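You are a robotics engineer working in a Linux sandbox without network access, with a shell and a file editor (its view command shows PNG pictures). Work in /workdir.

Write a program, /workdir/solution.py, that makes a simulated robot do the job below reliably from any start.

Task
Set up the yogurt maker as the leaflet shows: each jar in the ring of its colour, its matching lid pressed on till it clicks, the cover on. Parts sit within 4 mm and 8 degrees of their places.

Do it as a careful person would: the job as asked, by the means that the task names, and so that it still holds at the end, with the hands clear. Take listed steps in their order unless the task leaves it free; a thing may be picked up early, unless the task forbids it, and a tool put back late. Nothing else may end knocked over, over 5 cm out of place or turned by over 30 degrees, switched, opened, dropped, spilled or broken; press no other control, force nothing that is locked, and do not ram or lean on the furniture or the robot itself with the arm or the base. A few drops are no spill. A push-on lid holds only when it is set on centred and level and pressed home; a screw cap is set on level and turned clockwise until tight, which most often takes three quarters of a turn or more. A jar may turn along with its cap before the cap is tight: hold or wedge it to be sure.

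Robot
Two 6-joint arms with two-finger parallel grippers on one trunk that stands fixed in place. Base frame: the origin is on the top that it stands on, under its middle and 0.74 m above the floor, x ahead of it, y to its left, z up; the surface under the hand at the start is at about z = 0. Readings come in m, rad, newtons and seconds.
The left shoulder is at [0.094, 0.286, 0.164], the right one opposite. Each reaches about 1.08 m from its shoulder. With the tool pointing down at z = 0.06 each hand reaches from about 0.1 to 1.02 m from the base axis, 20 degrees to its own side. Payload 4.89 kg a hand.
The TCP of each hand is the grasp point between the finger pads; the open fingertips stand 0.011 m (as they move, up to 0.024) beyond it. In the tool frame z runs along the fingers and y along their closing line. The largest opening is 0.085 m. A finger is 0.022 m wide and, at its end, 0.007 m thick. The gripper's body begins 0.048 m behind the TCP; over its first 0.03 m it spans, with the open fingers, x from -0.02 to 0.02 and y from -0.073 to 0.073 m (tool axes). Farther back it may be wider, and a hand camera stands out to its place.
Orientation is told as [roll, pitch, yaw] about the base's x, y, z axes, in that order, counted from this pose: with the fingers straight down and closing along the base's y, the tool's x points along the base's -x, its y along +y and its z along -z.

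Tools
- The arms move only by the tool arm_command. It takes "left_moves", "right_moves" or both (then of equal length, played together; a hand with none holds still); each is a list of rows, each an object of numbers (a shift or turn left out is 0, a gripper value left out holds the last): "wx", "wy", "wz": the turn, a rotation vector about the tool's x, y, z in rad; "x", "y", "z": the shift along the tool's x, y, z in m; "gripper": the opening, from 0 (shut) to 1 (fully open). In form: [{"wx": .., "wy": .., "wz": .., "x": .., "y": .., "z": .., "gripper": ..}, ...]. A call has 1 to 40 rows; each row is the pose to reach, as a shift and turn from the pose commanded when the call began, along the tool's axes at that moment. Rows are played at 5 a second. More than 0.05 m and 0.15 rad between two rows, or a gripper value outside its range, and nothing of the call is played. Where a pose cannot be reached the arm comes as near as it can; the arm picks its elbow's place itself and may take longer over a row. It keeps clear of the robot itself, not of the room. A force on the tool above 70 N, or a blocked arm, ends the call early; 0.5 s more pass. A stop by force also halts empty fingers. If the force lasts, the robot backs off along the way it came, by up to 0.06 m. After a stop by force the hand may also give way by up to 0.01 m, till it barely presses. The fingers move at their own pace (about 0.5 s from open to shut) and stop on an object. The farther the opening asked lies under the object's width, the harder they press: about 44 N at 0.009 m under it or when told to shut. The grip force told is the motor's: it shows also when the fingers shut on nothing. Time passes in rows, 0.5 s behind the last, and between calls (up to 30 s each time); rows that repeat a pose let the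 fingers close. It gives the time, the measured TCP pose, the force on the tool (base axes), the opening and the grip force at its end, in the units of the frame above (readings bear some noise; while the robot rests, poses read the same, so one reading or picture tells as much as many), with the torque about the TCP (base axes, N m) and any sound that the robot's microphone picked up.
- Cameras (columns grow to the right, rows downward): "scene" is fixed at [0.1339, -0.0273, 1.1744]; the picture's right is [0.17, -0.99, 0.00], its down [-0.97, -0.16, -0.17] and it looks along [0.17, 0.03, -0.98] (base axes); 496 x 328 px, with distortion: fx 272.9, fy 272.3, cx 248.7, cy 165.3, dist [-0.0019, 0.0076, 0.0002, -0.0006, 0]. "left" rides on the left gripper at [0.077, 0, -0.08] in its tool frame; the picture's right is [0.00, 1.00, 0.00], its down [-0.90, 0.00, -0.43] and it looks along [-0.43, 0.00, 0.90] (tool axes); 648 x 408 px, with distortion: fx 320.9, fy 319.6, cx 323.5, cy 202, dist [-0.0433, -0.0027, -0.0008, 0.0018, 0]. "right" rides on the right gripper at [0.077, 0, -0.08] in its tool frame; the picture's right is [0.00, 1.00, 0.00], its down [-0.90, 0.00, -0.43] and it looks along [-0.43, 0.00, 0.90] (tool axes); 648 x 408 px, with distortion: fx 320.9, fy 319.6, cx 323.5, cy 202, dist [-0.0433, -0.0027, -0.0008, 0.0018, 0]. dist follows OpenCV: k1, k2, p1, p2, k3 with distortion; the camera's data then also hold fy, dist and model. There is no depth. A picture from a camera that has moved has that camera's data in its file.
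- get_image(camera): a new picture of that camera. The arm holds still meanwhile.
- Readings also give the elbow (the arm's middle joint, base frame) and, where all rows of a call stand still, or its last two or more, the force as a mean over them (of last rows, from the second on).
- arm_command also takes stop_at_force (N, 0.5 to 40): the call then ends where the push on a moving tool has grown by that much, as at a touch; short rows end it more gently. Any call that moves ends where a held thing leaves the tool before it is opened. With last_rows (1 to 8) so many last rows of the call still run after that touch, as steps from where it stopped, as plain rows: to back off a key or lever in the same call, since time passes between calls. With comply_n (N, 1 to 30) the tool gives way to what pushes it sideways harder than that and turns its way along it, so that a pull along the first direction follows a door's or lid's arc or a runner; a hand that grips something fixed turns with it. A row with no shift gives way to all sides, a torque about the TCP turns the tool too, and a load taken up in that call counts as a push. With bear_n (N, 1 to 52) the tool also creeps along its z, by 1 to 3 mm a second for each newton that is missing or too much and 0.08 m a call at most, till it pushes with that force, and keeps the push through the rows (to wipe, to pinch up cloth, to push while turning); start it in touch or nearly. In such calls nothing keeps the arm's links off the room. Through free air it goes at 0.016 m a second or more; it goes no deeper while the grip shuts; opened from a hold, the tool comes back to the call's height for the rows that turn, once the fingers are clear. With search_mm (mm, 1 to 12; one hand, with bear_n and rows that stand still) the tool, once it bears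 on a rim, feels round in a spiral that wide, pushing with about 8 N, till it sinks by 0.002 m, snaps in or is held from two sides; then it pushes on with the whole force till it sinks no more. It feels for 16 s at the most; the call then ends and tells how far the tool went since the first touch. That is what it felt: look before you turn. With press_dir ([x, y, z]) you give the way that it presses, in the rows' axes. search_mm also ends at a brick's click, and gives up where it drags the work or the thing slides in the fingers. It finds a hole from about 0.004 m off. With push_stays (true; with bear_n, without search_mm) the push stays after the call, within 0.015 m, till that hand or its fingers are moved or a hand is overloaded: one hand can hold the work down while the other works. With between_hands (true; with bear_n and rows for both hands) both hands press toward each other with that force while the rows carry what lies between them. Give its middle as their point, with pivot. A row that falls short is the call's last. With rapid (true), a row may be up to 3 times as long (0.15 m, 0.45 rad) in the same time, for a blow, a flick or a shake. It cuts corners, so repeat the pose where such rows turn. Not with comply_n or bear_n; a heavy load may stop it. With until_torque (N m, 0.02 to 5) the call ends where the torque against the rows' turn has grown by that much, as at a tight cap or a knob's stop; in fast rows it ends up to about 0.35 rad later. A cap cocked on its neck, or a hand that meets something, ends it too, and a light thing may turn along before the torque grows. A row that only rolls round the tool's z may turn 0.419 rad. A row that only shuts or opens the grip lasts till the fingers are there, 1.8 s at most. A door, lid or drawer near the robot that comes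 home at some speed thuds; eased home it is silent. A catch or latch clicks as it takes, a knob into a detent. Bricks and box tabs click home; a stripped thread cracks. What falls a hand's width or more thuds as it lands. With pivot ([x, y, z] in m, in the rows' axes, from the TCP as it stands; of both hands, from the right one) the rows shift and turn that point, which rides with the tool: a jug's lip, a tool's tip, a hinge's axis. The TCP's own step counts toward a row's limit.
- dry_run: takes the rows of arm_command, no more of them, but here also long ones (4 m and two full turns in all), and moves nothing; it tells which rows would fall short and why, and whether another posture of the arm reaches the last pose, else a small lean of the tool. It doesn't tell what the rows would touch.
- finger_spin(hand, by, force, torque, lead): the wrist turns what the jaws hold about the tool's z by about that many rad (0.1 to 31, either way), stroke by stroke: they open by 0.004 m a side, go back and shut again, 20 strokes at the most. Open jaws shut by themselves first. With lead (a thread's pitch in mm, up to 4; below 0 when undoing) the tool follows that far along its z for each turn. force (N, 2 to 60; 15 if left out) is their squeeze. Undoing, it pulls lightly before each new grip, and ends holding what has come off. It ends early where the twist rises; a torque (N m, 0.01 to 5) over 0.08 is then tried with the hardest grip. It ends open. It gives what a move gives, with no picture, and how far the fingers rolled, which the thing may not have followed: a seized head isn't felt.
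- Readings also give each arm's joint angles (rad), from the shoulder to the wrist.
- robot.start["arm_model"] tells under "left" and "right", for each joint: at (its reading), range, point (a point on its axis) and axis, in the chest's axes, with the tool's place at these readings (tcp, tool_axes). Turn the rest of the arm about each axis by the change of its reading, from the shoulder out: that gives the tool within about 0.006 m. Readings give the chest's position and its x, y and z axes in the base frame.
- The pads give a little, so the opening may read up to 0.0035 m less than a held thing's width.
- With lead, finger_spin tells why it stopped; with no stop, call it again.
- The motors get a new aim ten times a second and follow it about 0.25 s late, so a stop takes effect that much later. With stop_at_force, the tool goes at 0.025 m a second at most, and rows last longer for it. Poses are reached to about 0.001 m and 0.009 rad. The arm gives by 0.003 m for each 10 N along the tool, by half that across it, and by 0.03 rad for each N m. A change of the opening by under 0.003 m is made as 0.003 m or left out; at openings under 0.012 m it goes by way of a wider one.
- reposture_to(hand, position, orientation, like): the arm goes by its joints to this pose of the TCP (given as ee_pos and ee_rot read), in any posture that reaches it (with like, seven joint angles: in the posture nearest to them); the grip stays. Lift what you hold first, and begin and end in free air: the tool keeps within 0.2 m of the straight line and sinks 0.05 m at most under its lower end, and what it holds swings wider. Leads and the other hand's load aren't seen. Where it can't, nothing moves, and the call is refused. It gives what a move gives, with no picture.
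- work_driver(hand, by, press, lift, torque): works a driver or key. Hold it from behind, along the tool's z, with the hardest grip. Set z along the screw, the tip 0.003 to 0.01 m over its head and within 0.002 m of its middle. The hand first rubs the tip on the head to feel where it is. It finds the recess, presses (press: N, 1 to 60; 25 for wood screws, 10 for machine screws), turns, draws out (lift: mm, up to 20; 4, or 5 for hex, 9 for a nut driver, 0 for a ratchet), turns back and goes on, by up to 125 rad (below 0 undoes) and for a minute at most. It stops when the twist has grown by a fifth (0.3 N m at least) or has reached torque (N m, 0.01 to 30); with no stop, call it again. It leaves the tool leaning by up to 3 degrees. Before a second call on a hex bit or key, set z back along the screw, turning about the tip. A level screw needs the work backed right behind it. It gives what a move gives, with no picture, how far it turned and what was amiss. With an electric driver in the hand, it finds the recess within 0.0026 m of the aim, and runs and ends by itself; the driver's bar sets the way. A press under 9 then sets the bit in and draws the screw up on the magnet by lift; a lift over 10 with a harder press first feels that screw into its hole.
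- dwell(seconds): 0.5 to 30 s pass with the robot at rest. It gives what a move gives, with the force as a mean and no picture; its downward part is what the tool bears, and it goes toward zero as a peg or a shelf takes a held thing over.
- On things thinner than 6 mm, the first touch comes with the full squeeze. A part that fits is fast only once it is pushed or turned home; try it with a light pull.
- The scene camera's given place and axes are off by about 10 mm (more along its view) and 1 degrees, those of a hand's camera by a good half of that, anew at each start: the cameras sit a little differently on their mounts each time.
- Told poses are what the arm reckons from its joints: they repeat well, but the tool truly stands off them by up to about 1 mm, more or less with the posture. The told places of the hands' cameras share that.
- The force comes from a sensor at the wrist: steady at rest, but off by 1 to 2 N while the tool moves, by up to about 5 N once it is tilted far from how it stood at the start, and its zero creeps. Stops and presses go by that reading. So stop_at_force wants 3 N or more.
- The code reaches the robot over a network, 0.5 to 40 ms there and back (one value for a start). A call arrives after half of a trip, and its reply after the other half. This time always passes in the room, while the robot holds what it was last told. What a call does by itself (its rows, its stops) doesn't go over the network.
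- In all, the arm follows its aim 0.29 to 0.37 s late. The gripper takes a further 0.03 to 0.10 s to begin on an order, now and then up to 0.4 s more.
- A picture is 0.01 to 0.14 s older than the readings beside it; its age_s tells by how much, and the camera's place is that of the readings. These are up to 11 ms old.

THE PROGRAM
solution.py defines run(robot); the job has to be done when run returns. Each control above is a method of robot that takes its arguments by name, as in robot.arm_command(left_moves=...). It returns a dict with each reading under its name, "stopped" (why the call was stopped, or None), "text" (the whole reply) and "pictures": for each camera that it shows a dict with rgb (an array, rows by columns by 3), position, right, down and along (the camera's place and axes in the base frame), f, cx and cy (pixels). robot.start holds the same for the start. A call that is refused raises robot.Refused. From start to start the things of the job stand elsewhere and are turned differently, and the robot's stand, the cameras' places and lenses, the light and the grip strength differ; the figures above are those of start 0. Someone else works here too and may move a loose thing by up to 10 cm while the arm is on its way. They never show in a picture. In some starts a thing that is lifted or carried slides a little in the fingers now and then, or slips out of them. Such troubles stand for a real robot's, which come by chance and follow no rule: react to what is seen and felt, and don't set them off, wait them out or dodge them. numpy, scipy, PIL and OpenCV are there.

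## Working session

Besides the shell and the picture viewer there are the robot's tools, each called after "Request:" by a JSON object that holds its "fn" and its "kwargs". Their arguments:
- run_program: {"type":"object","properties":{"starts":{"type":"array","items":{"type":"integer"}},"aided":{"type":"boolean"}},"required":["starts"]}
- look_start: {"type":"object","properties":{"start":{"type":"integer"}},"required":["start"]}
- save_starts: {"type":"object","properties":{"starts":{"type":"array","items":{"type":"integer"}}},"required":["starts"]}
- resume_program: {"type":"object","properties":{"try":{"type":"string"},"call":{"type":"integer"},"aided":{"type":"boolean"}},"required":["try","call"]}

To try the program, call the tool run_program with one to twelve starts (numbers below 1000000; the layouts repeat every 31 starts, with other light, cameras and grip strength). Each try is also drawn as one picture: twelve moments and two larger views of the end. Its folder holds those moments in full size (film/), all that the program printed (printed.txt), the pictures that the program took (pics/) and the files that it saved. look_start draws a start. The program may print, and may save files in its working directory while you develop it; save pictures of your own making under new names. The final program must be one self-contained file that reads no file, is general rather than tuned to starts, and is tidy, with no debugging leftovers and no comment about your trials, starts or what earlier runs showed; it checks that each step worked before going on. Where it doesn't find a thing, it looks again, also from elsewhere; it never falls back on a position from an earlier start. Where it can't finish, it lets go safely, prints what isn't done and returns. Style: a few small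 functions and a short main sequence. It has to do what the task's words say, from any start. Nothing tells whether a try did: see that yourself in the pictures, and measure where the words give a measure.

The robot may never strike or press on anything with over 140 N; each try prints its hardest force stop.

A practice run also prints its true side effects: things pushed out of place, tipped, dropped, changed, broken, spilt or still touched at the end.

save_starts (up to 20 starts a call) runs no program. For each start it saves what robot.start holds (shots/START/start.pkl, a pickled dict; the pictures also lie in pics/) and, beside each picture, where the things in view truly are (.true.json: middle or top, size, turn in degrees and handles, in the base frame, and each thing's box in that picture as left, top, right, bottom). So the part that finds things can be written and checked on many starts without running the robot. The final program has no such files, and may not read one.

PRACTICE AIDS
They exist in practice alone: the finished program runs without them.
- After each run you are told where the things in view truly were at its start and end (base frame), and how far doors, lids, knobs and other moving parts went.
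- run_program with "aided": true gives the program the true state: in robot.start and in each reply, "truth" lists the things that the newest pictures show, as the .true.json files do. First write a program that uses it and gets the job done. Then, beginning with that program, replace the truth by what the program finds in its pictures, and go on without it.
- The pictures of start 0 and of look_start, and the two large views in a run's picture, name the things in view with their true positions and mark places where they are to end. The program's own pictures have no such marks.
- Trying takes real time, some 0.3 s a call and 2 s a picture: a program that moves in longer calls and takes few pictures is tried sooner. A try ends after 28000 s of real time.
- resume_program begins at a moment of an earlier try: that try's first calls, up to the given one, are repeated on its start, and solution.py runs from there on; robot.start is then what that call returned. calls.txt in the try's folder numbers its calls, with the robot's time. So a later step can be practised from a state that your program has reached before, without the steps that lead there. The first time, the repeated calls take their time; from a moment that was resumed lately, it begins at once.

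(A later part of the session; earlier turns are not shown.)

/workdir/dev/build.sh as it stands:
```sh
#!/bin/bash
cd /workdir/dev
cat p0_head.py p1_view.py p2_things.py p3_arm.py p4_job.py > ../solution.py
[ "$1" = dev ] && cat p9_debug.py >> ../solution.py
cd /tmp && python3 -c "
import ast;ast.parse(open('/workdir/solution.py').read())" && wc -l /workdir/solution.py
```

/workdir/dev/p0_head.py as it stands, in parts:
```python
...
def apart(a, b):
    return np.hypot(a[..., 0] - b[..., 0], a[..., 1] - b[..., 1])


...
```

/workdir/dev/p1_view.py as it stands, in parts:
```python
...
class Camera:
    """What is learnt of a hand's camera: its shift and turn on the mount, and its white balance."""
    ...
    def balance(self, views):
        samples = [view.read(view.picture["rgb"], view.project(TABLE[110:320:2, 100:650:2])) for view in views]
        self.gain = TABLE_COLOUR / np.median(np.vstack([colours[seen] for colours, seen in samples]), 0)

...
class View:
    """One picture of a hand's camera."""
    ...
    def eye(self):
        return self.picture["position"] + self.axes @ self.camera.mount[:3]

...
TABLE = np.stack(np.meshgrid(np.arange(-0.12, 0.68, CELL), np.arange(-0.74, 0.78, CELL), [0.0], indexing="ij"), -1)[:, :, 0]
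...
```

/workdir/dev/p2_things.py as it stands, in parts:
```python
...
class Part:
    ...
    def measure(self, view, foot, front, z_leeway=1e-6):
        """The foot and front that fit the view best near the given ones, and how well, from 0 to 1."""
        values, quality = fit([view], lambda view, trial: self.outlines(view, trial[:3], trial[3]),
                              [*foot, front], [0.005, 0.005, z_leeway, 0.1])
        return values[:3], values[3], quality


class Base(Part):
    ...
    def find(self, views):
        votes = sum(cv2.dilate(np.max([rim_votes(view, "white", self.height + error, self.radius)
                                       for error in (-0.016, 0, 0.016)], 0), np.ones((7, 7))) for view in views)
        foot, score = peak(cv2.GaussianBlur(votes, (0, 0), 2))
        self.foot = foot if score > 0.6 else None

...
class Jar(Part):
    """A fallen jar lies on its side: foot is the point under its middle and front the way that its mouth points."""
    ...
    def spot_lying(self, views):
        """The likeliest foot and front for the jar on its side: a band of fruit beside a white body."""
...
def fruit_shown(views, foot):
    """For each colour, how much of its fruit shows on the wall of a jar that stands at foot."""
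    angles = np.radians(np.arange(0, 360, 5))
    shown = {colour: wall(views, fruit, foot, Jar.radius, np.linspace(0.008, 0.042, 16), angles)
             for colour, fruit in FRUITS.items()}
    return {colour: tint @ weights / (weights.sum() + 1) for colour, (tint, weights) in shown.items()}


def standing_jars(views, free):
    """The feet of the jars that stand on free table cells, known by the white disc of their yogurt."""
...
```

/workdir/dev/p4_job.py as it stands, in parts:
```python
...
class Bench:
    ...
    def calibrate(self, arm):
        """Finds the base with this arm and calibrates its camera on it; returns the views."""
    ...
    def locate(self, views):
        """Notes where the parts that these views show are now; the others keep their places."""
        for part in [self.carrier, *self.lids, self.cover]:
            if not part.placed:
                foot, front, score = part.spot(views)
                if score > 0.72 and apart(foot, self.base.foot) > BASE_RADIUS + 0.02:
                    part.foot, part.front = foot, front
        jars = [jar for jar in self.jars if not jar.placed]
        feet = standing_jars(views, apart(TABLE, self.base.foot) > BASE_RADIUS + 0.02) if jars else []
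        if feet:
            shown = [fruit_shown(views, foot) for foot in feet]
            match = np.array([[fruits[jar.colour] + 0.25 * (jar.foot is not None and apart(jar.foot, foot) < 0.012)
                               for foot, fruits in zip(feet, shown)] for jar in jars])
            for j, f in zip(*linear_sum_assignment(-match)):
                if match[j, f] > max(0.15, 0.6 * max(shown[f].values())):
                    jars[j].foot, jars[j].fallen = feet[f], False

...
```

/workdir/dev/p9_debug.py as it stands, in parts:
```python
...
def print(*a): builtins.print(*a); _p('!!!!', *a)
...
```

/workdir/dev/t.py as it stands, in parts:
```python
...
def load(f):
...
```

Request:
{"fn": "run_program", "kwargs": {"starts": [64,70]}}

```text
start 64: the program ran to its end; ended at 801 s after 572 calls; force stops 0; side effects: none; picture: runs/026_start64/film.png
truly, at the start (base frame, m): yogurt maker base middle [0.41, -0.007, 0.029], turned 88.0 degrees; jar carrier middle [0.454, 0.245, 0.039], turned 1.0 degrees; strawberry yogurt jar middle [0.183, 0.029, 0.033], turned -146.0 degrees; blueberry yogurt jar middle [0.463, 0.459, 0.033], turned 39.0 degrees; lemon yogurt jar middle [0.282, 0.393, 0.033], turned -164.0 degrees; kiwi yogurt jar middle [0.219, 0.273, 0.033], turned -79.0 degrees; peach yogurt jar middle [0.201, 0.163, 0.033], turned -105.0 degrees; dome cover middle [0.468, -0.273, 0.043], turned -84.0 degrees; red jar lid middle [0.183, -0.079, 0.007], turned 175.0 degrees; purple jar lid middle [0.173, -0.33, 0.007], turned 168.0 degrees; yellow jar lid middle [0.206, -0.256, 0.007], turned 93.0 degrees; green jar lid middle [0.083, -0.163, 0.007], turned -118.0 degrees; orange jar lid middle [0.25, -0.169, 0.007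], turned 2.0 degrees; leaflet middle [0.72, -0.012, 0.133], turned -91.0 degrees
truly, at the end (base frame, m): yogurt maker base middle [0.41, -0.007, 0.029], turned 88.0 degrees; jar carrier middle [0.417, -0.008, 0.065], turned 87.0 degrees; strawberry yogurt jar middle [0.474, -0.011, 0.059], turned 141.0 degrees; blueberry yogurt jar middle [0.434, 0.052, 0.059], turned -91.0 degrees; lemon yogurt jar middle [0.361, 0.032, 0.059], turned -14.0 degrees; kiwi yogurt jar middle [0.357, -0.043, 0.059], turned -108.0 degrees; peach yogurt jar middle [0.427, -0.068, 0.059], turned 123.0 degrees; dome cover middle [0.41, -0.007, 0.093], turned -84.0 degrees; red jar lid middle [0.474, -0.011, 0.089], turned -121.0 degrees; purple jar lid middle [0.434, 0.052, 0.089], turned 172.0 degrees; yellow jar lid middle [0.361, 0.032, 0.089], turned 130.0 degrees; green jar lid middle [0.357, -0.043, 0.089], turned 41.0 degrees; orange jar lid middle [0.427, -0.068, 0.089], turned -10.0 degrees
carrier: (fault) check failed
purple jar: (fault) check failed
yellow jar: (fault) check failed
green jar: (fault) check failed
orange jar: (fault) check failed
red jar: (fault) check failed
red lid: (fault) check failed
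green lid: (fault) check failed
orange lid: (fault) check failed
yellow lid: (fault) check failed
purple lid: (fault) check failed
cover: (fault) check failed
The yogurt maker is set up.

start 70: the program ran to its end; ended at 870 s after 608 calls; force stops 0; side effects: none; picture: runs/026_start70/film.png
truly, at the start (base frame, m): yogurt maker base middle [0.339, 0.203, 0.029], turned -94.0 degrees; jar carrier middle [0.45, 0.562, 0.039], turned 1.0 degrees; strawberry yogurt jar middle [0.287, 0.381, 0.033], turned -31.0 degrees; blueberry yogurt jar middle [0.242, 0.647, 0.033], turned 155.0 degrees; lemon yogurt jar middle [0.42, 0.369, 0.033], turned 85.0 degrees; kiwi yogurt jar middle [0.278, 0.484, 0.033], turned -35.0 degrees; peach yogurt jar middle [0.08, 0.253, 0.033], turned -158.0 degrees; dome cover middle [0.481, -0.043, 0.043], turned -89.0 degrees; red jar lid middle [0.509, 0.259, 0.007], turned -7.0 degrees; purple jar lid middle [0.303, -0.173, 0.007], turned -67.0 degrees; yellow jar lid middle [0.29, -0.023, 0.007], turned -126.0 degrees; green jar lid middle [0.469, -0.213, 0.007], turned 33.0 degrees; orange jar lid middle [0.142, 0.045, 0.007], turned 66.0 degrees; leaflet middle [0.717, 0.199, 0.133], turned -91.0 degrees
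truly, at the end (base frame, m): yogurt maker base middle [0.339, 0.203, 0.029], turned -94.0 degrees; jar carrier middle [0.333, 0.203, 0.065], turned -93.0 degrees; strawberry yogurt jar middle [0.277, 0.207, 0.059], turned -172.0 degrees; blueberry yogurt jar middle [0.317, 0.144, 0.059], turned -23.0 degrees; lemon yogurt jar middle [0.388, 0.164, 0.059], turned 122.0 degrees; kiwi yogurt jar middle [0.391, 0.237, 0.059], turned -13.0 degrees; peach yogurt jar middle [0.323, 0.264, 0.059], turned -128.0 degrees; dome cover middle [0.339, 0.203, 0.093], turned -67.0 degrees; red jar lid middle [0.277, 0.207, 0.089], turned 6.0 degrees; purple jar lid middle [0.317, 0.144, 0.089], turned -85.0 degrees; yellow jar lid middle [0.388, 0.164, 0.089], turned -22.0 degrees; green jar lid middle [0.391, 0.237, 0.089], turned 55.0 degrees; orange jar lid middle [0.323, 0.264, 0.089], turned 96.0 degrees
carrier: (fault) check failed
purple jar: (fault) check failed
green jar: (fault) check failed
red jar: (fault) check failed
yellow jar: (fault) check failed
orange jar: (fault) check failed
green lid: (fault) check failed
purple lid: (fault) check failed
yellow lid: (fault) check failed
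orange lid: (fault) check failed
red lid: (fault) check failed
cover: (fault) check failed
The yogurt maker is set up.
```

```bash
cd /workdir/dev; ./build.sh; cp ../solution.py cand_027.py; tail -45 ../solution.py; grep -c "development only\|pickle\|fault" ../solution.py
```

```text
1158 /workdir/solution.py
    if isinstance(part, Lid):
        snap_on(bench, part)
    else:
        loosen(bench.arm)
        withdraw(bench.arm)
    check_seated(bench, part)


def install_all(bench, parts):
    """Installs the parts, those on the working arm's side first; one that makes trouble goes to the back of the line."""
    line = sorted(parts, key=lambda part: 0 if part.foot is None else -bench.arm.side * part.foot[1])
    attempts = dict.fromkeys(parts, 0)
    while line:
        part = line.pop(0)
        attempts[part] += 1
        if attempts[part] > 12:
            raise Trouble(f"the {part.name} cannot be put in place")
        try:
            if attempts[part] > 1 or part.foot is None:
                bench.search(part)
            install(bench, part)
        except Trouble as trouble:
            print(f"{part.name}: {trouble}")
            free_hand(bench.arm, part)
            if isinstance(trouble, BaseMoved):
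                bench.find_base_again()
        if not part.placed:
            line.insert(0 if attempts[part] < 4 else len(line), part)


def run(robot):
    bench = Bench(robot)
    try:
        bench.survey()
        for parts in ([bench.carrier], bench.jars):
            install_all(bench, parts)
            true_carrier(bench)
        install_all(bench, bench.lids)
        install_all(bench, [bench.cover])
        print("The yogurt maker is set up.")
    except (Trouble, robot.Refused) as trouble:
        left = [part.name for part in bench.parts if not part.placed]
        print(f"Stopped: {trouble}. Not in place: {', '.join(left) or 'nothing'}.")
        free_hand(bench.arm, Part())
    bench.arm.park()
1
```

Request:
{"fn": "run_program", "kwargs": {"starts": [136,137,138,139,140,141,142,143,144,145,146,147]}}

```text
start 136: the program ran to its end; ended at 438 s after 300 calls; force stops 0; side effects: none; picture: runs/027_start136/film.png
truly, at the start (base frame, m): yogurt maker base middle [0.321, 0.089, 0.029], turned -93.0 degrees; jar carrier middle [0.505, 0.316, 0.039], turned 176.0 degrees; strawberry yogurt jar middle [0.22, 0.385, 0.033], turned 59.0 degrees; blueberry yogurt jar middle [0.45, 0.531, 0.033], turned 178.0 degrees; lemon yogurt jar middle [0.34, 0.292, 0.033], turned -111.0 degrees; kiwi yogurt jar middle [0.105, 0.267, 0.033], turned 48.0 degrees; peach yogurt jar middle [0.239, 0.281, 0.033], turned 74.0 degrees; dome cover middle [0.417, -0.152, 0.043], turned -93.0 degrees; red jar lid middle [0.164, -0.192, 0.007], turned -147.0 degrees; purple jar lid middle [0.096, 0.013, 0.007], turned 149.0 degrees; yellow jar lid middle [0.077, 0.142, 0.007], turned 28.0 degrees; green jar lid middle [0.15, -0.076,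 0.007], turned -66.0 degrees; orange jar lid middle [0.555, 0.071, 0.007], turned -91.0 degrees; leaflet middle [0.718, 0.083, 0.133], turned -89.0 degrees
truly, at the end (base frame, m): yogurt maker base middle [0.321, 0.089, 0.029], turned -93.0 degrees; jar carrier middle [0.315, 0.09, 0.065], turned -92.0 degrees; strawberry yogurt jar middle [0.258, 0.091, 0.059], turned -62.0 degrees; blueberry yogurt jar middle [0.3, 0.03, 0.059], turned 43.0 degrees; lemon yogurt jar middle [0.371, 0.053, 0.059], turned 162.0 degrees; kiwi yogurt jar middle [0.373, 0.125, 0.059], turned 16.0 degrees; peach yogurt jar middle [0.303, 0.15, 0.059], turned 96.0 degrees; dome cover middle [0.322, 0.089, 0.093], turned -70.0 degrees; red jar lid middle [0.258, 0.091, 0.089], turned -82.0 degrees; purple jar lid middle [0.3, 0.03, 0.089], turned 62.0 degrees; yellow jar lid middle [0.371, 0.053, 0.089], turned -76.0 degrees; green jar lid middle [0.373, 0.125, 0.089], turned 37.0 degrees; orange jar lid middle [0.303, 0.15, 0.089], turned 16.0 degrees
red jar: it slipped out of the fingers
The yogurt maker is set up.

start 137: the program ran to its end; ended at 559 s after 375 calls; force stops 0; side effects: none; picture: runs/027_start137/film.png
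truly, at the start (base frame, m): yogurt maker base middle [0.427, 0.01, 0.029], turned -103.0 degrees; jar carrier middle [0.45, 0.432, 0.039], turned -167.0 degrees; strawberry yogurt jar middle [0.325, 0.265, 0.033], turned -12.0 degrees; blueberry yogurt jar middle [0.197, 0.27, 0.033], turned 24.0 degrees; lemon yogurt jar middle [0.154, 0.076, 0.033], turned -95.0 degrees; peach yogurt jar middle [0.059, 0.094, 0.033], turned 12.0 degrees; dome cover middle [0.454, -0.427, 0.043], turned -5.0 degrees; red jar lid middle [0.324, -0.171, 0.007], turned -103.0 degrees; purple jar lid middle [0.158, -0.274, 0.007], turned -122.0 degrees; yellow jar lid middle [0.237, 0.014, 0.007], turned -153.0 degrees; green jar lid middle [0.229, -0.175, 0.007], turned 11.0 degrees; orange jar lid middle [0.126, -0.055, 0.007], turned 84.0 degrees; leaflet middle [0.708, 0.003, 0.133], turned -89.0 degrees
truly, at the end (base frame, m): yogurt maker base middle [0.427, 0.01, 0.029], turned -103.0 degrees; jar carrier middle [0.422, 0.011, 0.065], turned -104.0 degrees; strawberry yogurt jar middle [0.367, 0.025, 0.059], turned -93.0 degrees; blueberry yogurt jar middle [0.395, -0.043, 0.059], turned 12.0 degrees; lemon yogurt jar middle [0.47, -0.038, 0.059], turned -100.0 degrees; kiwi yogurt jar middle [0.486, 0.033, 0.059], turned 160.0 degrees; peach yogurt jar middle [0.424, 0.073, 0.059], turned 61.0 degrees; dome cover middle [0.427, 0.01, 0.093], turned 60.0 degrees; red jar lid middle [0.367, 0.025, 0.089], turned -72.0 degrees; purple jar lid middle [0.395, -0.043, 0.089], turned -176.0 degrees; yellow jar lid middle [0.47, -0.038, 0.089], turned -157.0 degrees; green jar lid middle [0.486, 0.033, 0.089], turned 102.0 degrees; orange jar lid middle [0.424, 0.073, 0.089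], turned 62.0 degrees
purple jar: it slipped out of the fingers
purple jar: it is not where it was
purple jar: it is not where it was
purple jar: it is not where it was
The yogurt maker is set up.

start 138: the program ran to its end; ended at 390 s after 285 calls; force stops 0; side effects: none; picture: runs/027_start138/film.png
truly, at the start (base frame, m): yogurt maker base middle [0.326, 0.0, 0.029], turned -90.0 degrees; jar carrier middle [0.487, 0.261, 0.039], turned 69.0 degrees; strawberry yogurt jar middle [0.292, 0.387, 0.033], turned -122.0 degrees; blueberry yogurt jar middle [0.079, 0.211, 0.033], turned -54.0 degrees; lemon yogurt jar middle [0.302, 0.219, 0.033], turned -116.0 degrees; kiwi yogurt jar middle [0.173, 0.186, 0.033], turned -106.0 degrees; peach yogurt jar middle [0.155, 0.082, 0.033], turned 26.0 degrees; dome cover middle [0.469, -0.241, 0.043], turned -85.0 degrees; red jar lid middle [0.511, 0.064, 0.007], turned -21.0 degrees; purple jar lid middle [0.296, -0.284, 0.007], turned -127.0 degrees; yellow jar lid middle [0.507, -0.047, 0.007], turned 75.0 degrees; green jar lid middle [0.374, -0.412, 0.007], turned 24.0 degrees; orange jar lid middle [0.166, -0.062, 0.007], turned -84.0 degrees; leaflet middle [0.721, -0.065, 0.133], turned -89.0 degrees
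truly, at the end (base frame, m): yogurt maker base middle [0.326, 0.0, 0.029], turned -90.0 degrees; jar carrier middle [0.319, 0.0, 0.065], turned -90.0 degrees; strawberry yogurt jar middle [0.262, 0.0, 0.059], turned 171.0 degrees; blueberry yogurt jar middle [0.306, -0.061, 0.059], turned -73.0 degrees; lemon yogurt jar middle [0.376, -0.037, 0.059], turned 140.0 degrees; kiwi yogurt jar middle [0.376, 0.037, 0.059], turned -120.0 degrees; peach yogurt jar middle [0.306, 0.06, 0.059], turned 66.0 degrees; dome cover middle [0.326, 0.0, 0.093], turned -81.0 degrees; red jar lid middle [0.262, 0.0, 0.089], turned 1.0 degrees; purple jar lid middle [0.306, -0.061, 0.089], turned -166.0 degrees; yellow jar lid middle [0.376, -0.037, 0.089], turned 63.0 degrees; green jar lid middle [0.376, 0.037, 0.089], turned 84.0 degrees; orange jar lid middle [0.306, 0.06, 0.089], turned -134.0 degrees
The yogurt maker is set up.

start 139: the program ran to its end; ended at 504 s after 345 calls; force stops 0; side effects: none; picture: runs/027_start139/film.png
truly, at the start (base frame, m): yogurt maker base middle [0.326, -0.098, 0.029], turned -91.0 degrees; jar carrier middle [0.456, 0.14, 0.039], turned -83.0 degrees; strawberry yogurt jar middle [0.322, 0.371, 0.033], turned 72.0 degrees; blueberry yogurt jar middle [0.378, 0.294, 0.033], turned -82.0 degrees; lemon yogurt jar middle [0.223, 0.069, 0.033], turned 105.0 degrees; kiwi yogurt jar middle [0.285, 0.241, 0.033], turned -21.0 degrees; peach yogurt jar middle [0.169, -0.042, 0.033], turned -95.0 degrees; dome cover middle [0.483, -0.34, 0.043], turned -89.0 degrees; red jar lid middle [0.219, -0.46, 0.007], turned 108.0 degrees; purple jar lid middle [0.309, -0.32, 0.007], turned -78.0 degrees; yellow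 jar lid middle [0.074, -0.12, 0.007], turned 79.0 degrees; green jar lid middle [0.387, -0.548, 0.007], turned 40.0 degrees; orange jar lid middle [0.156, -0.253, 0.007], turned -174.0 degrees; leaflet middle [0.717, -0.121, 0.133], turned -92.0 degrees
truly, at the end (base frame, m): yogurt maker base middle [0.326, -0.098, 0.029], turned -91.0 degrees; jar carrier middle [0.321, -0.098, 0.065], turned -90.0 degrees; strawberry yogurt jar middle [0.264, -0.097, 0.059], turned 63.0 degrees; blueberry yogurt jar middle [0.308, -0.157, 0.059], turned -55.0 degrees; lemon yogurt jar middle [0.378, -0.135, 0.059], turned 2.0 degrees; kiwi yogurt jar middle [0.378, -0.061, 0.059], turned -49.0 degrees; peach yogurt jar middle [0.307, -0.037, 0.059], turned -10.0 degrees; dome cover middle [0.326, -0.098, 0.093], turned -67.0 degrees; red jar lid middle [0.264, -0.097, 0.089], turned -51.0 degrees; purple jar lid middle [0.308, -0.157, 0.089], turned 173.0 degrees; yellow jar lid middle [0.378, -0.135, 0.089], turned -24.0 degrees; green jar lid middle [0.378, -0.061, 0.089], turned 117.0 degrees; orange jar lid middle [0.307, -0.037, 0.089], turned -179.0 degrees
red jar: it slipped out of the fingers
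The yogurt maker is set up.

start 140: the program ran to its end; ended at 431 s after 288 calls; force stops 0; side effects: none; picture: runs/027_start140/film.png
truly, at the start (base frame, m): yogurt maker base middle [0.358, 0.045, 0.029], turned 172.0 degrees; jar carrier middle [0.358, 0.304, 0.039], turned -69.0 degrees; blueberry yogurt jar middle [0.194, 0.39, 0.033], turned -114.0 degrees; kiwi yogurt jar middle [0.123, 0.162, 0.033], turned 37.0 degrees; peach yogurt jar middle [0.123, 0.293, 0.033], turned -73.0 degrees; dome cover middle [0.386, -0.2, 0.043], turned -90.0 degrees; red jar lid middle [0.169, -0.312, 0.007], turned -176.0 degrees; purple jar lid middle [0.297, -0.361, 0.007], turned 59.0 degrees; green jar lid middle [0.212, -0.173, 0.007], turned -16.0 degrees; orange jar lid middle [0.022, -0.273, 0.007], turned 11.0 degrees; leaflet middle [0.612, 0.075, 0.133], turned -93.0 degrees
truly, at the end (base frame, m): yogurt maker base middle [0.358, 0.045, 0.029], turned 172.0 degrees; jar carrier middle [0.359, 0.051, 0.065], turned 173.0 degrees; strawberry yogurt jar middle [0.366, 0.108, 0.059], turned -89.0 degrees; blueberry yogurt jar middle [0.301, 0.073, 0.059], turned 85.0 degrees; lemon yogurt jar middle [0.315, -0.001, 0.059], turned 157.0 degrees; kiwi yogurt jar middle [0.389, -0.01, 0.059], turned 89.0 degrees; peach yogurt jar middle [0.42, 0.057, 0.059], turned -152.0 degrees; dome cover middle [0.358, 0.045, 0.093], turned -90.0 degrees; red jar lid middle [0.366, 0.108, 0.089], turned 177.0 degrees; purple jar lid middle [0.301, 0.073, 0.089], turned 101.0 degrees; yellow jar lid middle [0.315, -0.001, 0.089], turned 23.0 degrees; green jar lid middle [0.389, -0.01, 0.089], turned -9.0 degrees; orange jar lid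 middle [0.42, 0.057, 0.089], turned 112.0 degrees
The yogurt maker is set up.

start 141: the program ran to its end; ended at 391 s after 277 calls; force stops 0; side effects: none; picture: runs/027_start141/film.png
truly, at the start (base frame, m): yogurt maker base middle [0.33, 0.029, 0.029], turned -92.0 degrees; jar carrier middle [0.483, 0.288, 0.039], turned -91.0 degrees; strawberry yogurt jar middle [0.262, 0.448, 0.033], turned -121.0 degrees; blueberry yogurt jar middle [0.431, 0.497, 0.033], turned -40.0 degrees; lemon yogurt jar middle [0.274, 0.355, 0.033], turned -69.0 degrees; kiwi yogurt jar middle [0.073, 0.201, 0.033], turned 153.0 degrees; peach yogurt jar middle [0.198, 0.21, 0.033], turned -148.0 degrees; dome cover middle [0.497, -0.34, 0.043], turned 132.0 degrees; red jar lid middle [0.349, -0.13, 0.007], turned -95.0 degrees; purple jar lid middle [0.2, -0.148, 0.007], turned 118.0 degrees; yellow jar lid middle [0.137, 0.121, 0.007], turned 89.0 degrees; green jar lid middle [0.26, -0.245, 0.007], turned 10.0 degrees; orange jar lid middle [0.16, -0.041, 0.007], turned -2.0 degrees; leaflet middle [0.699, 0.059, 0.133], turned -90.0 degrees
truly, at the end (base frame, m): yogurt maker base middle [0.33, 0.029, 0.029], turned -92.0 degrees; jar carrier middle [0.324, 0.03, 0.065], turned -91.0 degrees; strawberry yogurt jar middle [0.267, 0.032, 0.059], turned 35.0 degrees; blueberry yogurt jar middle [0.31, -0.03, 0.059], turned -173.0 degrees; lemon yogurt jar middle [0.38, -0.008, 0.059], turned -84.0 degrees; kiwi yogurt jar middle [0.382, 0.065, 0.059], turned 119.0 degrees; peach yogurt jar middle [0.313, 0.091, 0.059], turned 4.0 degrees; dome cover middle [0.331, 0.029, 0.093], turned 177.0 degrees; red jar lid middle [0.267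, 0.032, 0.089], turned -165.0 degrees; purple jar lid middle [0.31, -0.03, 0.089], turned 144.0 degrees; yellow jar lid middle [0.38, -0.008, 0.089], turned -15.0 degrees; green jar lid middle [0.382, 0.065, 0.089], turned 44.0 degrees; orange jar lid middle [0.313, 0.091, 0.089], turned 59.0 degrees
The yogurt maker is set up.

start 142: the program ran to its end; ended at 384 s after 279 calls; force stops 0; side effects: none; picture: runs/027_start142/film.png
truly, at the start (base frame, m): yogurt maker base middle [0.294, 0.014, 0.029], turned -91.0 degrees; jar carrier middle [0.517, 0.307, 0.039], turned -137.0 degrees; strawberry yogurt jar middle [0.307, 0.262, 0.033], turned -161.0 degrees; blueberry yogurt jar middle [0.303, 0.346, 0.033], turned 68.0 degrees; lemon yogurt jar middle [0.148, 0.237, 0.033], turned -105.0 degrees; peach yogurt jar middle [0.323, 0.18, 0.033], turned 108.0 degrees; dome cover middle [0.492, -0.226, 0.043], turned -93.0 degrees; red jar lid middle [0.327, -0.252, 0.007], turned 28.0 degrees; purple jar lid middle [0.085, -0.183, 0.007], turned -119.0 degrees; yellow jar lid middle [0.116, 0.084, 0.007], turned 141.0 degrees; green jar lid middle [0.18, -0.348, 0.007], turned -43.0 degrees; orange jar lid middle [0.131, -0.046, 0.007], turned 100.0 degrees; leaflet middle [0.718, -0.065, 0.133], turned -91.0 degrees
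truly, at the end (base frame, m): yogurt maker base middle [0.294, 0.014, 0.029], turned -91.0 degrees; jar carrier middle [0.289, 0.014, 0.065], turned -92.0 degrees; strawberry yogurt jar middle [0.231, 0.016, 0.059], turned 113.0 degrees; blueberry yogurt jar middle [0.274, -0.045, 0.059], turned 71.0 degrees; lemon yogurt jar middle [0.345, -0.024, 0.059], turned 151.0 degrees; kiwi yogurt jar middle [0.348, 0.049, 0.059], turned 125.0 degrees; peach yogurt jar middle [0.278, 0.074, 0.059], turned 169.0 degrees; dome cover middle [0.294, 0.015, 0.093], turned -93.0 degrees; red jar lid middle [0.231, 0.016, 0.089], turned 71.0 degrees; purple jar lid middle [0.274, -0.045, 0.089], turned -165.0 degrees; yellow jar lid middle [0.345, -0.024, 0.089], turned 171.0 degrees; green jar lid middle [0.348, 0.049, 0.089], turned -77.0 degrees; orange jar lid middle [0.278, 0.074, 0.089], turned 138.0 degrees
The yogurt maker is set up.

start 143: the program ran to its end; ended at 468 s after 321 calls; force stops 0; side effects: none; picture: runs/027_start143/film.png
truly, at the start (base frame, m): yogurt maker base middle [0.276, -0.05, 0.029], turned -90.0 degrees; jar carrier middle [0.444, 0.192, 0.039], turned 4.0 degrees; strawberry yogurt jar middle [0.494, -0.017, 0.033], turned 112.0 degrees; blueberry yogurt jar middle [0.239, 0.44, 0.033], turned -69.0 degrees; lemon yogurt jar middle [0.272, 0.175, 0.033], turned -9.0 degrees; kiwi yogurt jar middle [0.045, 0.182, 0.033], turned 65.0 degrees; peach yogurt jar middle [0.143, 0.288, 0.033], turned 49.0 degrees; dome cover middle [0.448, -0.334, 0.043], turned -89.0 degrees; red jar lid middle [0.288, -0.458, 0.007], turned 165.0 degrees; purple jar lid middle [0.281, -0.347, 0.007], turned -54.0 degrees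; yellow jar lid middle [0.147, -0.229, 0.007], turned -94.0 degrees; green jar lid middle [0.43, -0.173, 0.007], turned -176.0 degrees; orange jar lid middle [0.287, -0.254, 0.007], turned 177.0 degrees; leaflet middle [0.668, -0.044, 0.133], turned -90.0 degrees
truly, at the end (base frame, m): yogurt maker base middle [0.276, -0.05, 0.029], turned -90.0 degrees; jar carrier middle [0.271, -0.05, 0.065], turned -91.0 degrees; strawberry yogurt jar middle [0.215, -0.049, 0.059], turned 89.0 degrees; blueberry yogurt jar middle [0.257, -0.11, 0.059], turned -176.0 degrees; lemon yogurt jar middle [0.328, -0.088, 0.059], turned -113.0 degrees; kiwi yogurt jar middle [0.328, -0.014, 0.059], turned 19.0 degrees; peach yogurt jar middle [0.257, 0.01, 0.059], turned 90.0 degrees; dome cover middle [0.276, -0.051, 0.093], turned -89.0 degrees; red jar lid middle [0.215, -0.049, 0.089], turned 29.0 degrees; purple jar lid middle [0.257, -0.11, 0.089], turned -117.0 degrees; yellow jar lid middle [0.328, -0.088, 0.089], turned -62.0 degrees; green jar lid middle [0.328, -0.014, 0.089], turned -118.0 degrees; orange jar lid middle [0.257, 0.01, 0.089], turned 172.0 degrees
orange jar: it slipped out of the fingers
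The yogurt maker is set up.

start 144: the program ran to its end; ended at 415 s after 292 calls; force stops 0; side effects: none; picture: runs/027_start144/film.png
truly, at the start (base frame, m): yogurt maker base middle [0.264, 0.05, 0.029], turned -94.0 degrees; jar carrier middle [0.396, 0.311, 0.039], turned 161.0 degrees; blueberry yogurt jar middle [0.229, 0.386, 0.033], turned -139.0 degrees; lemon yogurt jar middle [0.232, 0.212, 0.033], turned -10.0 degrees; kiwi yogurt jar middle [0.103, -0.041, 0.033], turned -99.0 degrees; peach yogurt jar middle [0.092, 0.115, 0.033], turned 101.0 degrees; dome cover middle [0.472, -0.236, 0.043], turned -91.0 degrees; red jar lid middle [0.296, -0.176, 0.007], turned 167.0 degrees; yellow jar lid middle [0.09, -0.185, 0.007], turned -148.0 degrees; green jar lid middle [0.228, -0.296, 0.007], turned 57.0 degrees; orange jar lid middle [0.436, -0.06, 0.007], turned 7.0 degrees; leaflet middle [0.655, 0.101, 0.133], turned -90.0 degrees
truly, at the end (base frame, m): yogurt maker base middle [0.265, 0.05, 0.029], turned -94.0 degrees; jar carrier middle [0.259, 0.05, 0.065], turned -94.0 degrees; strawberry yogurt jar middle [0.202, 0.055, 0.059], turned -49.0 degrees; blueberry yogurt jar middle [0.241, -0.008, 0.059], turned -117.0 degrees; lemon yogurt jar middle [0.313, 0.01, 0.059], turned -100.0 degrees; kiwi yogurt jar middle [0.318, 0.082, 0.059], turned 158.0 degrees; peach yogurt jar middle [0.249, 0.111, 0.059], turned -178.0 degrees; dome cover middle [0.264, 0.05, 0.093], turned -91.0 degrees; red jar lid middle [0.202, 0.055, 0.089], turned -130.0 degrees; purple jar lid middle [0.241, -0.008, 0.089], turned -64.0 degrees; yellow jar lid middle [0.313, 0.01, 0.089], turned -121.0 degrees; green jar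 lid middle [0.318, 0.082, 0.089], turned 156.0 degrees; orange jar lid middle [0.249, 0.111, 0.089], turned -69.0 degrees
cover: it is not where it was
The yogurt maker is set up.

start 145: the program ran to its end; ended at 422 s after 284 calls; force stops 0; side effects: none; picture: runs/027_start145/film.png
truly, at the start (base frame, m): yogurt maker base middle [0.336, -0.088, 0.029], turned -85.0 degrees; jar carrier middle [0.486, 0.206, 0.039], turned 71.0 degrees; strawberry yogurt jar middle [0.303, 0.12, 0.033], turned -93.0 degrees; blueberry yogurt jar middle [0.283, 0.29, 0.033], turned -136.0 degrees; lemon yogurt jar middle [0.222, 0.086, 0.033], turned 94.0 degrees; kiwi yogurt jar middle [0.147, 0.185, 0.033], turned 173.0 degrees; peach yogurt jar middle [0.148, 0.104, 0.033], turned -90.0 degrees; dome cover middle [0.449, -0.358, 0.043], turned -2.0 degrees; red jar lid middle [0.171, -0.119, 0.007], turned -93.0 degrees; purple jar lid middle [0.211, -0.373, 0.007], turned 126.0 degrees; yellow jar lid middle [0.27, -0.515, 0.007], turned -145.0 degrees; green jar lid middle [0.122, -0.242, 0.007], turned -12.0 degrees; orange jar lid middle [0.249, -0.278, 0.007], turned -26.0 degrees; leaflet middle [0.681, -0.211, 0.133], turned -92.0 degrees
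truly, at the end (base frame, m): yogurt maker base middle [0.337, -0.088, 0.029], turned -85.0 degrees; jar carrier middle [0.331, -0.088, 0.065], turned -85.0 degrees; strawberry yogurt jar middle [0.274, -0.094, 0.059], turned -151.0 degrees; blueberry yogurt jar middle [0.323, -0.149, 0.059], turned 120.0 degrees; lemon yogurt jar middle [0.39, -0.12, 0.059], turned -5.0 degrees; kiwi yogurt jar middle [0.385, -0.047, 0.059], turned 145.0 degrees; peach yogurt jar middle [0.312, -0.03, 0.059], turned -1.0 degrees; dome cover middle [0.336, -0.087, 0.093], turned 21.0 degrees; red jar lid middle [0.274, -0.094, 0.089], turned -65.0 degrees; purple jar lid middle [0.323, -0.149, 0.089], turned 158.0 degrees; yellow jar lid middle [0.39, -0.12, 0.089], turned -109.0 degrees; green jar lid middle [0.385, -0.047, 0.089], turned 96.0 degrees; orange jar lid middle [0.312, -0.03, 0.089], turned -27.0 degrees
The yogurt maker is set up.

start 146: the program ran to its end; ended at 433 s after 297 calls; force stops 0; side effects: none; picture: runs/027_start146/film.png
truly, at the start (base frame, m): yogurt maker base middle [0.311, -0.094, 0.029], turned -78.0 degrees; jar carrier middle [0.419, 0.301, 0.039], turned 89.0 degrees; strawberry yogurt jar middle [0.317, 0.089, 0.033], turned -79.0 degrees; blueberry yogurt jar middle [0.261, 0.299, 0.033], turned 85.0 degrees; lemon yogurt jar middle [0.4, 0.137, 0.033], turned -113.0 degrees; kiwi yogurt jar middle [0.094, 0.111, 0.033], turned -123.0 degrees; peach yogurt jar middle [0.1, -0.141, 0.033], turned -35.0 degrees; dome cover middle [0.469, -0.408, 0.043], turned -99.0 degrees; red jar lid middle [0.508, 0.012, 0.007], turned 174.0 degrees; purple jar lid middle [0.217, -0.388, 0.007], turned -172.0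 degrees; yellow jar lid middle [0.493, -0.081, 0.007], turned 13.0 degrees; green jar lid middle [0.243, -0.514, 0.007], turned -158.0 degrees; orange jar lid middle [0.299, -0.297, 0.007], turned 96.0 degrees; leaflet middle [0.707, -0.033, 0.133], turned -90.0 degrees
truly, at the end (base frame, m): yogurt maker base middle [0.311, -0.094, 0.029], turned -78.0 degrees; jar carrier middle [0.305, -0.095, 0.065], turned -79.0 degrees; strawberry yogurt jar middle [0.25, -0.107, 0.059], turned -131.0 degrees; blueberry yogurt jar middle [0.305, -0.155, 0.059], turned 101.0 degrees; lemon yogurt jar middle [0.369, -0.12, 0.059], turned 171.0 degrees; kiwi yogurt jar middle [0.354, -0.047, 0.059], turned -98.0 degrees; peach yogurt jar middle [0.28, -0.039, 0.059], turned 38.0 degrees; dome cover middle [0.312, -0.094, 0.093], turned -54.0 degrees; red jar lid middle [0.25, -0.107, 0.089], turned -176.0 degrees; purple jar lid middle [0.305, -0.155, 0.089], turned 23.0 degrees; yellow jar lid middle [0.369, -0.12, 0.089], turned -11.0 degrees; green jar lid middle [0.354, -0.047, 0.089], turned -88.0 degrees; orange jar lid middle [0.28, -0.039, 0.089], turned 103.0 degrees
yellow jar: it is not where it was
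The yogurt maker is set up.

start 147: the program ran to its end; ended at 456 s after 318 calls; force stops 0; side effects: none; picture: runs/027_start147/film.png
truly, at the start (base frame, m): yogurt maker base middle [0.348, 0.074, 0.029], turned 7.0 degrees; jar carrier middle [0.489, 0.351, 0.039], turned -74.0 degrees; strawberry yogurt jar middle [0.43, 0.533, 0.033], turned -108.0 degrees; blueberry yogurt jar middle [0.286, 0.401, 0.033], turned 177.0 degrees; lemon yogurt jar middle [0.094, 0.296, 0.033], turned -16.0 degrees; kiwi yogurt jar middle [0.208, 0.424, 0.033], turned -168.0 degrees; peach yogurt jar middle [0.196, -0.144, 0.033], turned 25.0 degrees; dome cover middle [0.486, -0.2, 0.043], turned -90.0 degrees; red jar lid middle [0.129, -0.253, 0.007], turned -51.0 degrees; purple jar lid middle [0.33, -0.17, 0.007], turned 63.0 degrees; yellow jar lid middle [0.091, 0.066, 0.007], turned 137.0 degrees; green jar lid middle [0.298, -0.256, 0.007], turned 69.0 degrees; orange jar lid middle [0.221, -0.422, 0.007], turned -86.0 degrees; leaflet middle [0.717, 0.029, 0.133], turned -91.0 degrees
truly, at the end (base frame, m): yogurt maker base middle [0.348, 0.074, 0.029], turned 7.0 degrees; jar carrier middle [0.349, 0.067, 0.065], turned 5.0 degrees; strawberry yogurt jar middle [0.354, 0.011, 0.059], turned 123.0 degrees; blueberry yogurt jar middle [0.41, 0.059, 0.059], turned -150.0 degrees; lemon yogurt jar middle [0.381, 0.126, 0.059], turned 150.0 degrees; kiwi yogurt jar middle [0.307, 0.12, 0.059], turned 8.0 degrees; peach yogurt jar middle [0.29, 0.049, 0.059], turned 4.0 degrees; dome cover middle [0.348, 0.074, 0.093], turned -67.0 degrees; red jar lid middle [0.354, 0.011, 0.089], turned -69.0 degrees; purple jar lid middle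 [0.41, 0.059, 0.089], turned 95.0 degrees; yellow jar lid middle [0.381, 0.126, 0.089], turned -129.0 degrees; green jar lid middle [0.307, 0.12, 0.089], turned -160.0 degrees; orange jar lid middle [0.29, 0.049, 0.089], turned -39.0 degrees
yellow lid: it slipped out of the fingers
cover: it slipped out of the fingers
The yogurt maker is set up.
```

```bash
cd /workdir/runs/027_start137; ls pics | grep png | tr '\n' ' '; echo; grep -n "get_image" calls.txt | cut -c1-90 | sed -n 20,50p; grep -n "left the tool" calls.txt | cut -c1-200 | head
```

```text
000_left.png 000_right.png 000_scene.png 005_right.png 007_right.png 009_right.png 012_right.png 014_right.png 016_right.png 019_right.png 028_left.png 030_left.png 032_left.png 036_left.png 038_left.png 041_left.png 043_left.png 049_left.png 061_left.png 070_left.png 081_right.png 093_right.png 100_right.png 105_right.png 119_right.png 121_right.png 123_right.png 126_right.png 128_right.png 133_right.png 138_right.png 141_right.png 143_right.png 145_right.png 147_right.png 152_right.png 157_right.png 160_right.png 162_right.png 164_right.png 166_right.png 171_right.png 178_right.png 187_right.png 196_right.png 205_left.png 215_left.png 221_left.png 225_left.png 235_left.png 244_left.png 246_left.png 248_left.png 250_left.png 252_left.png 254_left.png 263_right.png 271_right.png 282_right.png 290_left.png 300_left.png 307_left.png 312_left.png 321_left.png 331_left.png 335_left.png 342_left.png 350_left.png 354_left.png 362_left.png 369_left.png 373_left.png 383_left.png 392_left.png 400_right.png 410_right.png 417_right.png 
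82:82 121.2 s get_image
86:86 124.9 s get_image
98:98 140.8 s get_image
100:100 143.7 s get_image
102:102 148.0 s get_image
104:104 149.7 s get_image
106:106 151.6 s get_image
110:110 160.6 s get_image
115:115 166.3 s get_image
117:117 169.3 s get_image
119:119 173.6 s get_image
121:121 175.3 s get_image
123:123 177.2 s get_image
127:127 185.9 s get_image
132:132 191.6 s get_image
134:134 194.6 s get_image
136:136 198.9 s get_image
138:138 200.7 s get_image
140:140 202.6 s get_image
144:144 211.6 s get_image
151:151 218.3 s get_image
158:158 231.1 s get_image
166:166 243.8 s get_image
174:174 256.8 s get_image
183:183 271.9 s get_image
189:189 281.0 s get_image
193:193 284.6 s get_image
202:202 299.4 s get_image
210:210 310.7 s get_image
212:212 313.0 s get_image
214:214 316.0 s get_image
```

```bash
cd /workdir/runs/027_start137/pics; python3 - <<'E'
import cv2,numpy as np
names=['105','119','121','126','133','138','141','152','171']
ims=[]
for n in names:
    im=cv2.imread(n+'_right.png'); im=cv2.resize(im,None,fx=0.8,fy=0.8); cv2.putText(im,n,(5,20),0,0.7,(0,255,255),2); ims.append(im)
cv2.imwrite('/workdir/dev/a.png',np.vstack([np.hstack(ims[i:i+3]) for i in (0,3,6)]))
E
```

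```text
(no output)
```

View /workdir/dev/a.png

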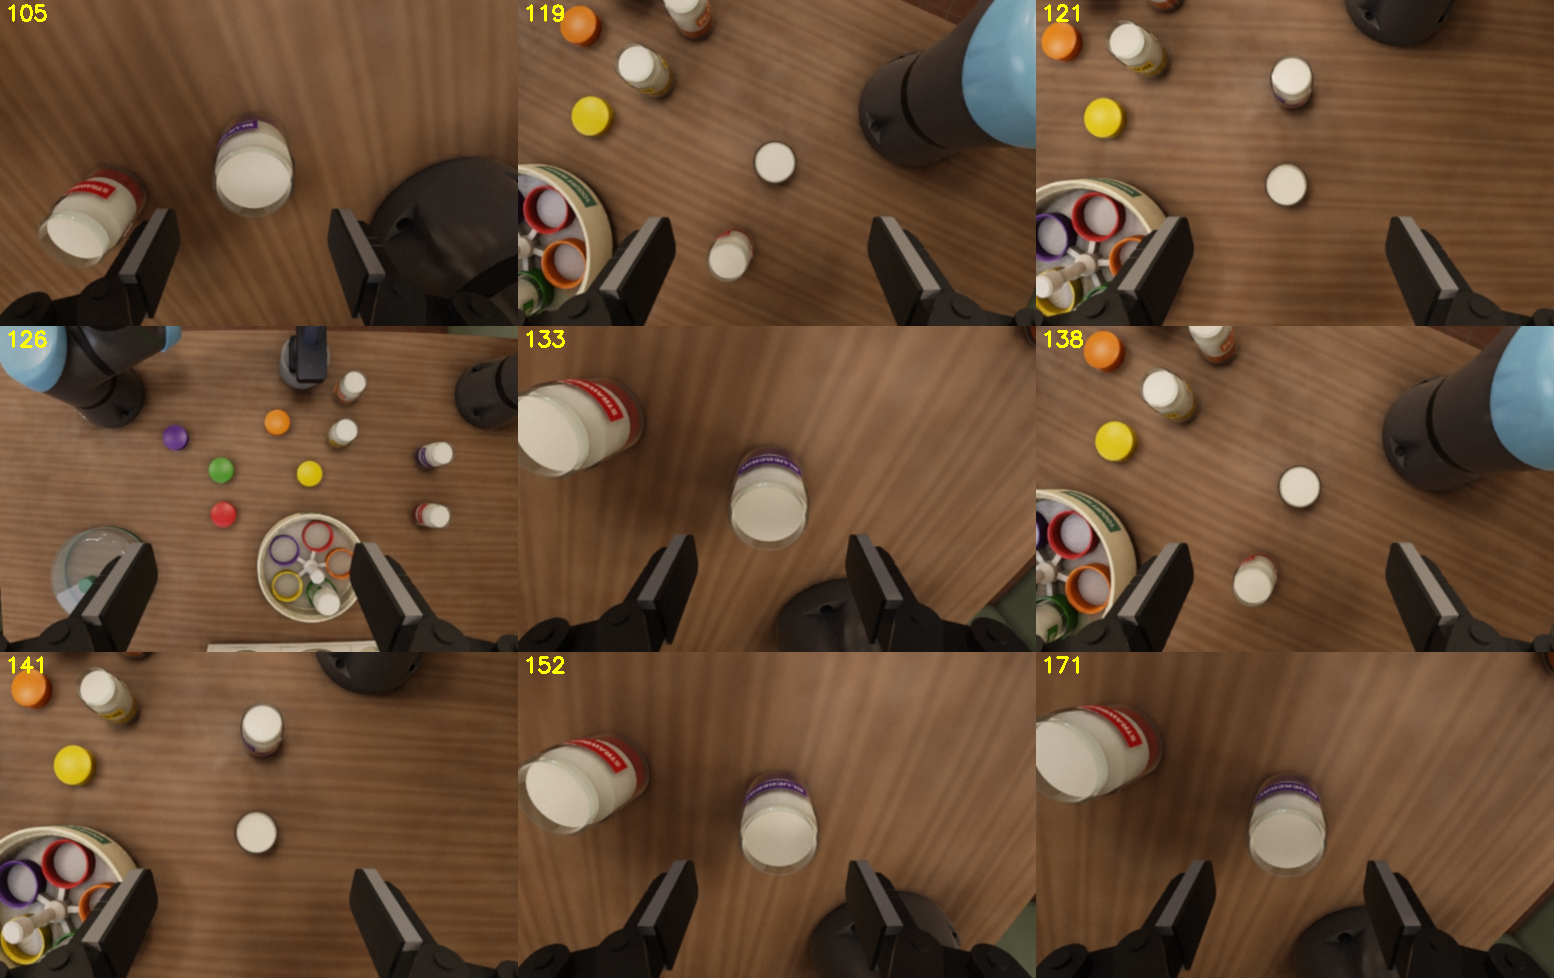

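```bash
cd /workdir/dev; cat ../runs/027_start137/pics/126_right.json | head -c 700; echo; cat > t21.py <<'E'
from t import *
import json
D='/workdir/runs/027_start137/pics/'
cam=Camera()
def view(n,op=0.085):
    p=json.load(open(f'{D}{n}_right.json')); p={k:(np.array(v) if isinstance(v,list) else v) for k,v in p.items()}
    p['rgb']=cv2.imread(f'{D}{n}_right.png')[...,::-1].copy()
    C=np.array([p[k] for k in('right','down','along')]).T
    M=np.array([[0,1,0],[-0.9,0,-0.43],[-0.43,0,0.9]]).T; M/=np.linalg.norm(M,axis=0)
    A=C@M.T
    return View(cam,p,p['position']-A@np.array([0.077,0,-0.08]),A,op)
S=[view(n) for n in('005','007','009')]; cam.balance(S); b=Base(); b.find(S)
S+=[view(n) for n in('012','014','016','019')]
print(cam.calibrate(S,b))
j=Jar('purple'); free=np.ones(TABLE.shape[:2])
for ns in (['119'],['121'],['123','126','128'],['133'],['152'],['171']):
    V=[view(n,0.068 if n in('133','152','171') else 0.085) for n in ns]
    feet=standing_jars(V,free); f=min(feet,key=lambda f:apart(f,np.array([0.197,0.27])))
    ly=j.spot_lying(V)
    j.fallen=True; ql=[round(float(j.measure(v,ly[0],ly[1])[2]),2) for v in V]; j.fallen=False; qs=[round(float(j.measure(v,f,0)[2]),2) for v in V]
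    print(ns,'standing',f*1000,{k:round(float(x),2) for k,x in fruit_shown(V,f).items()},qs,'| lying',ly[0]*1000,round(ly[1],2),round(float(ly[2]),2),ql)
E
python3 t21.py
```

```text
{"position": [0.2646, -0.0993, 0.5634], "right": [0.0013, 1.0, -0.0028], "down": [1.0, -0.0012, 0.0061], "along": [0.0061, -0.0028, -1.0], "f": 320.9, "cx": 323.5, "cy": 202.0, "fy": 319.6, "dist": [-0.0433, -0.0027, -0.0008, 0.0018, 0], "model": "radial", "age_s": 0.015}
(array([0.43, 0.01, 0.  ]), np.float64(0.9596122778675282))
['119'] standing [198. 272.   0.] {'red': 0.0, 'purple': 0.0, 'yellow': 0.0, 'green': 0.0, 'orange': 0.0} [1.0] | lying [344. -20.   0.] 4.01 0.2 [0.47]
['121'] standing [198. 272.   0.] {'red': 0.01, 'purple': 0.09, 'yellow': 0.0, 'green': 0.0, 'orange': 0.0} [0.79] | lying [392. -30.   0.] 0.0 0.6 [0.53]
['123', '126', '128'] standing [198. 272.   0.] {'red': 0.0, 'purple': 0.52, 'yellow': 0.0, 'green': 0.0, 'orange': 0.0} [0.0, 0.92, 0.94] | lying [198. 266.   0.] 1.92 0.65 [0.0, 0.68, 0.75]
['133'] standing [198. 274.   0.] {'red': 0.0, 'purple': 0.75, 'yellow': 0.0, 'green': 0.0, 'orange': 0.0} [0.79] | lying [198. 270.   0.] 2.09 0.56 [0.42]
['152'] standing [198. 274.   0.] {'red': 0.0, 'purple': 0.75, 'yellow': 0.0, 'green': 0.0, 'orange': 0.0} [0.75] | lying [198. 270.   0.] 1.92 0.55 [0.48]
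['171'] standing [198. 274.   0.] {'red': 0.0, 'purple': 0.75, 'yellow': 0.0, 'green': 0.0, 'orange': 0.0} [0.78] | lying [198. 270.   0.] 2.09 0.56 [0.38]
```

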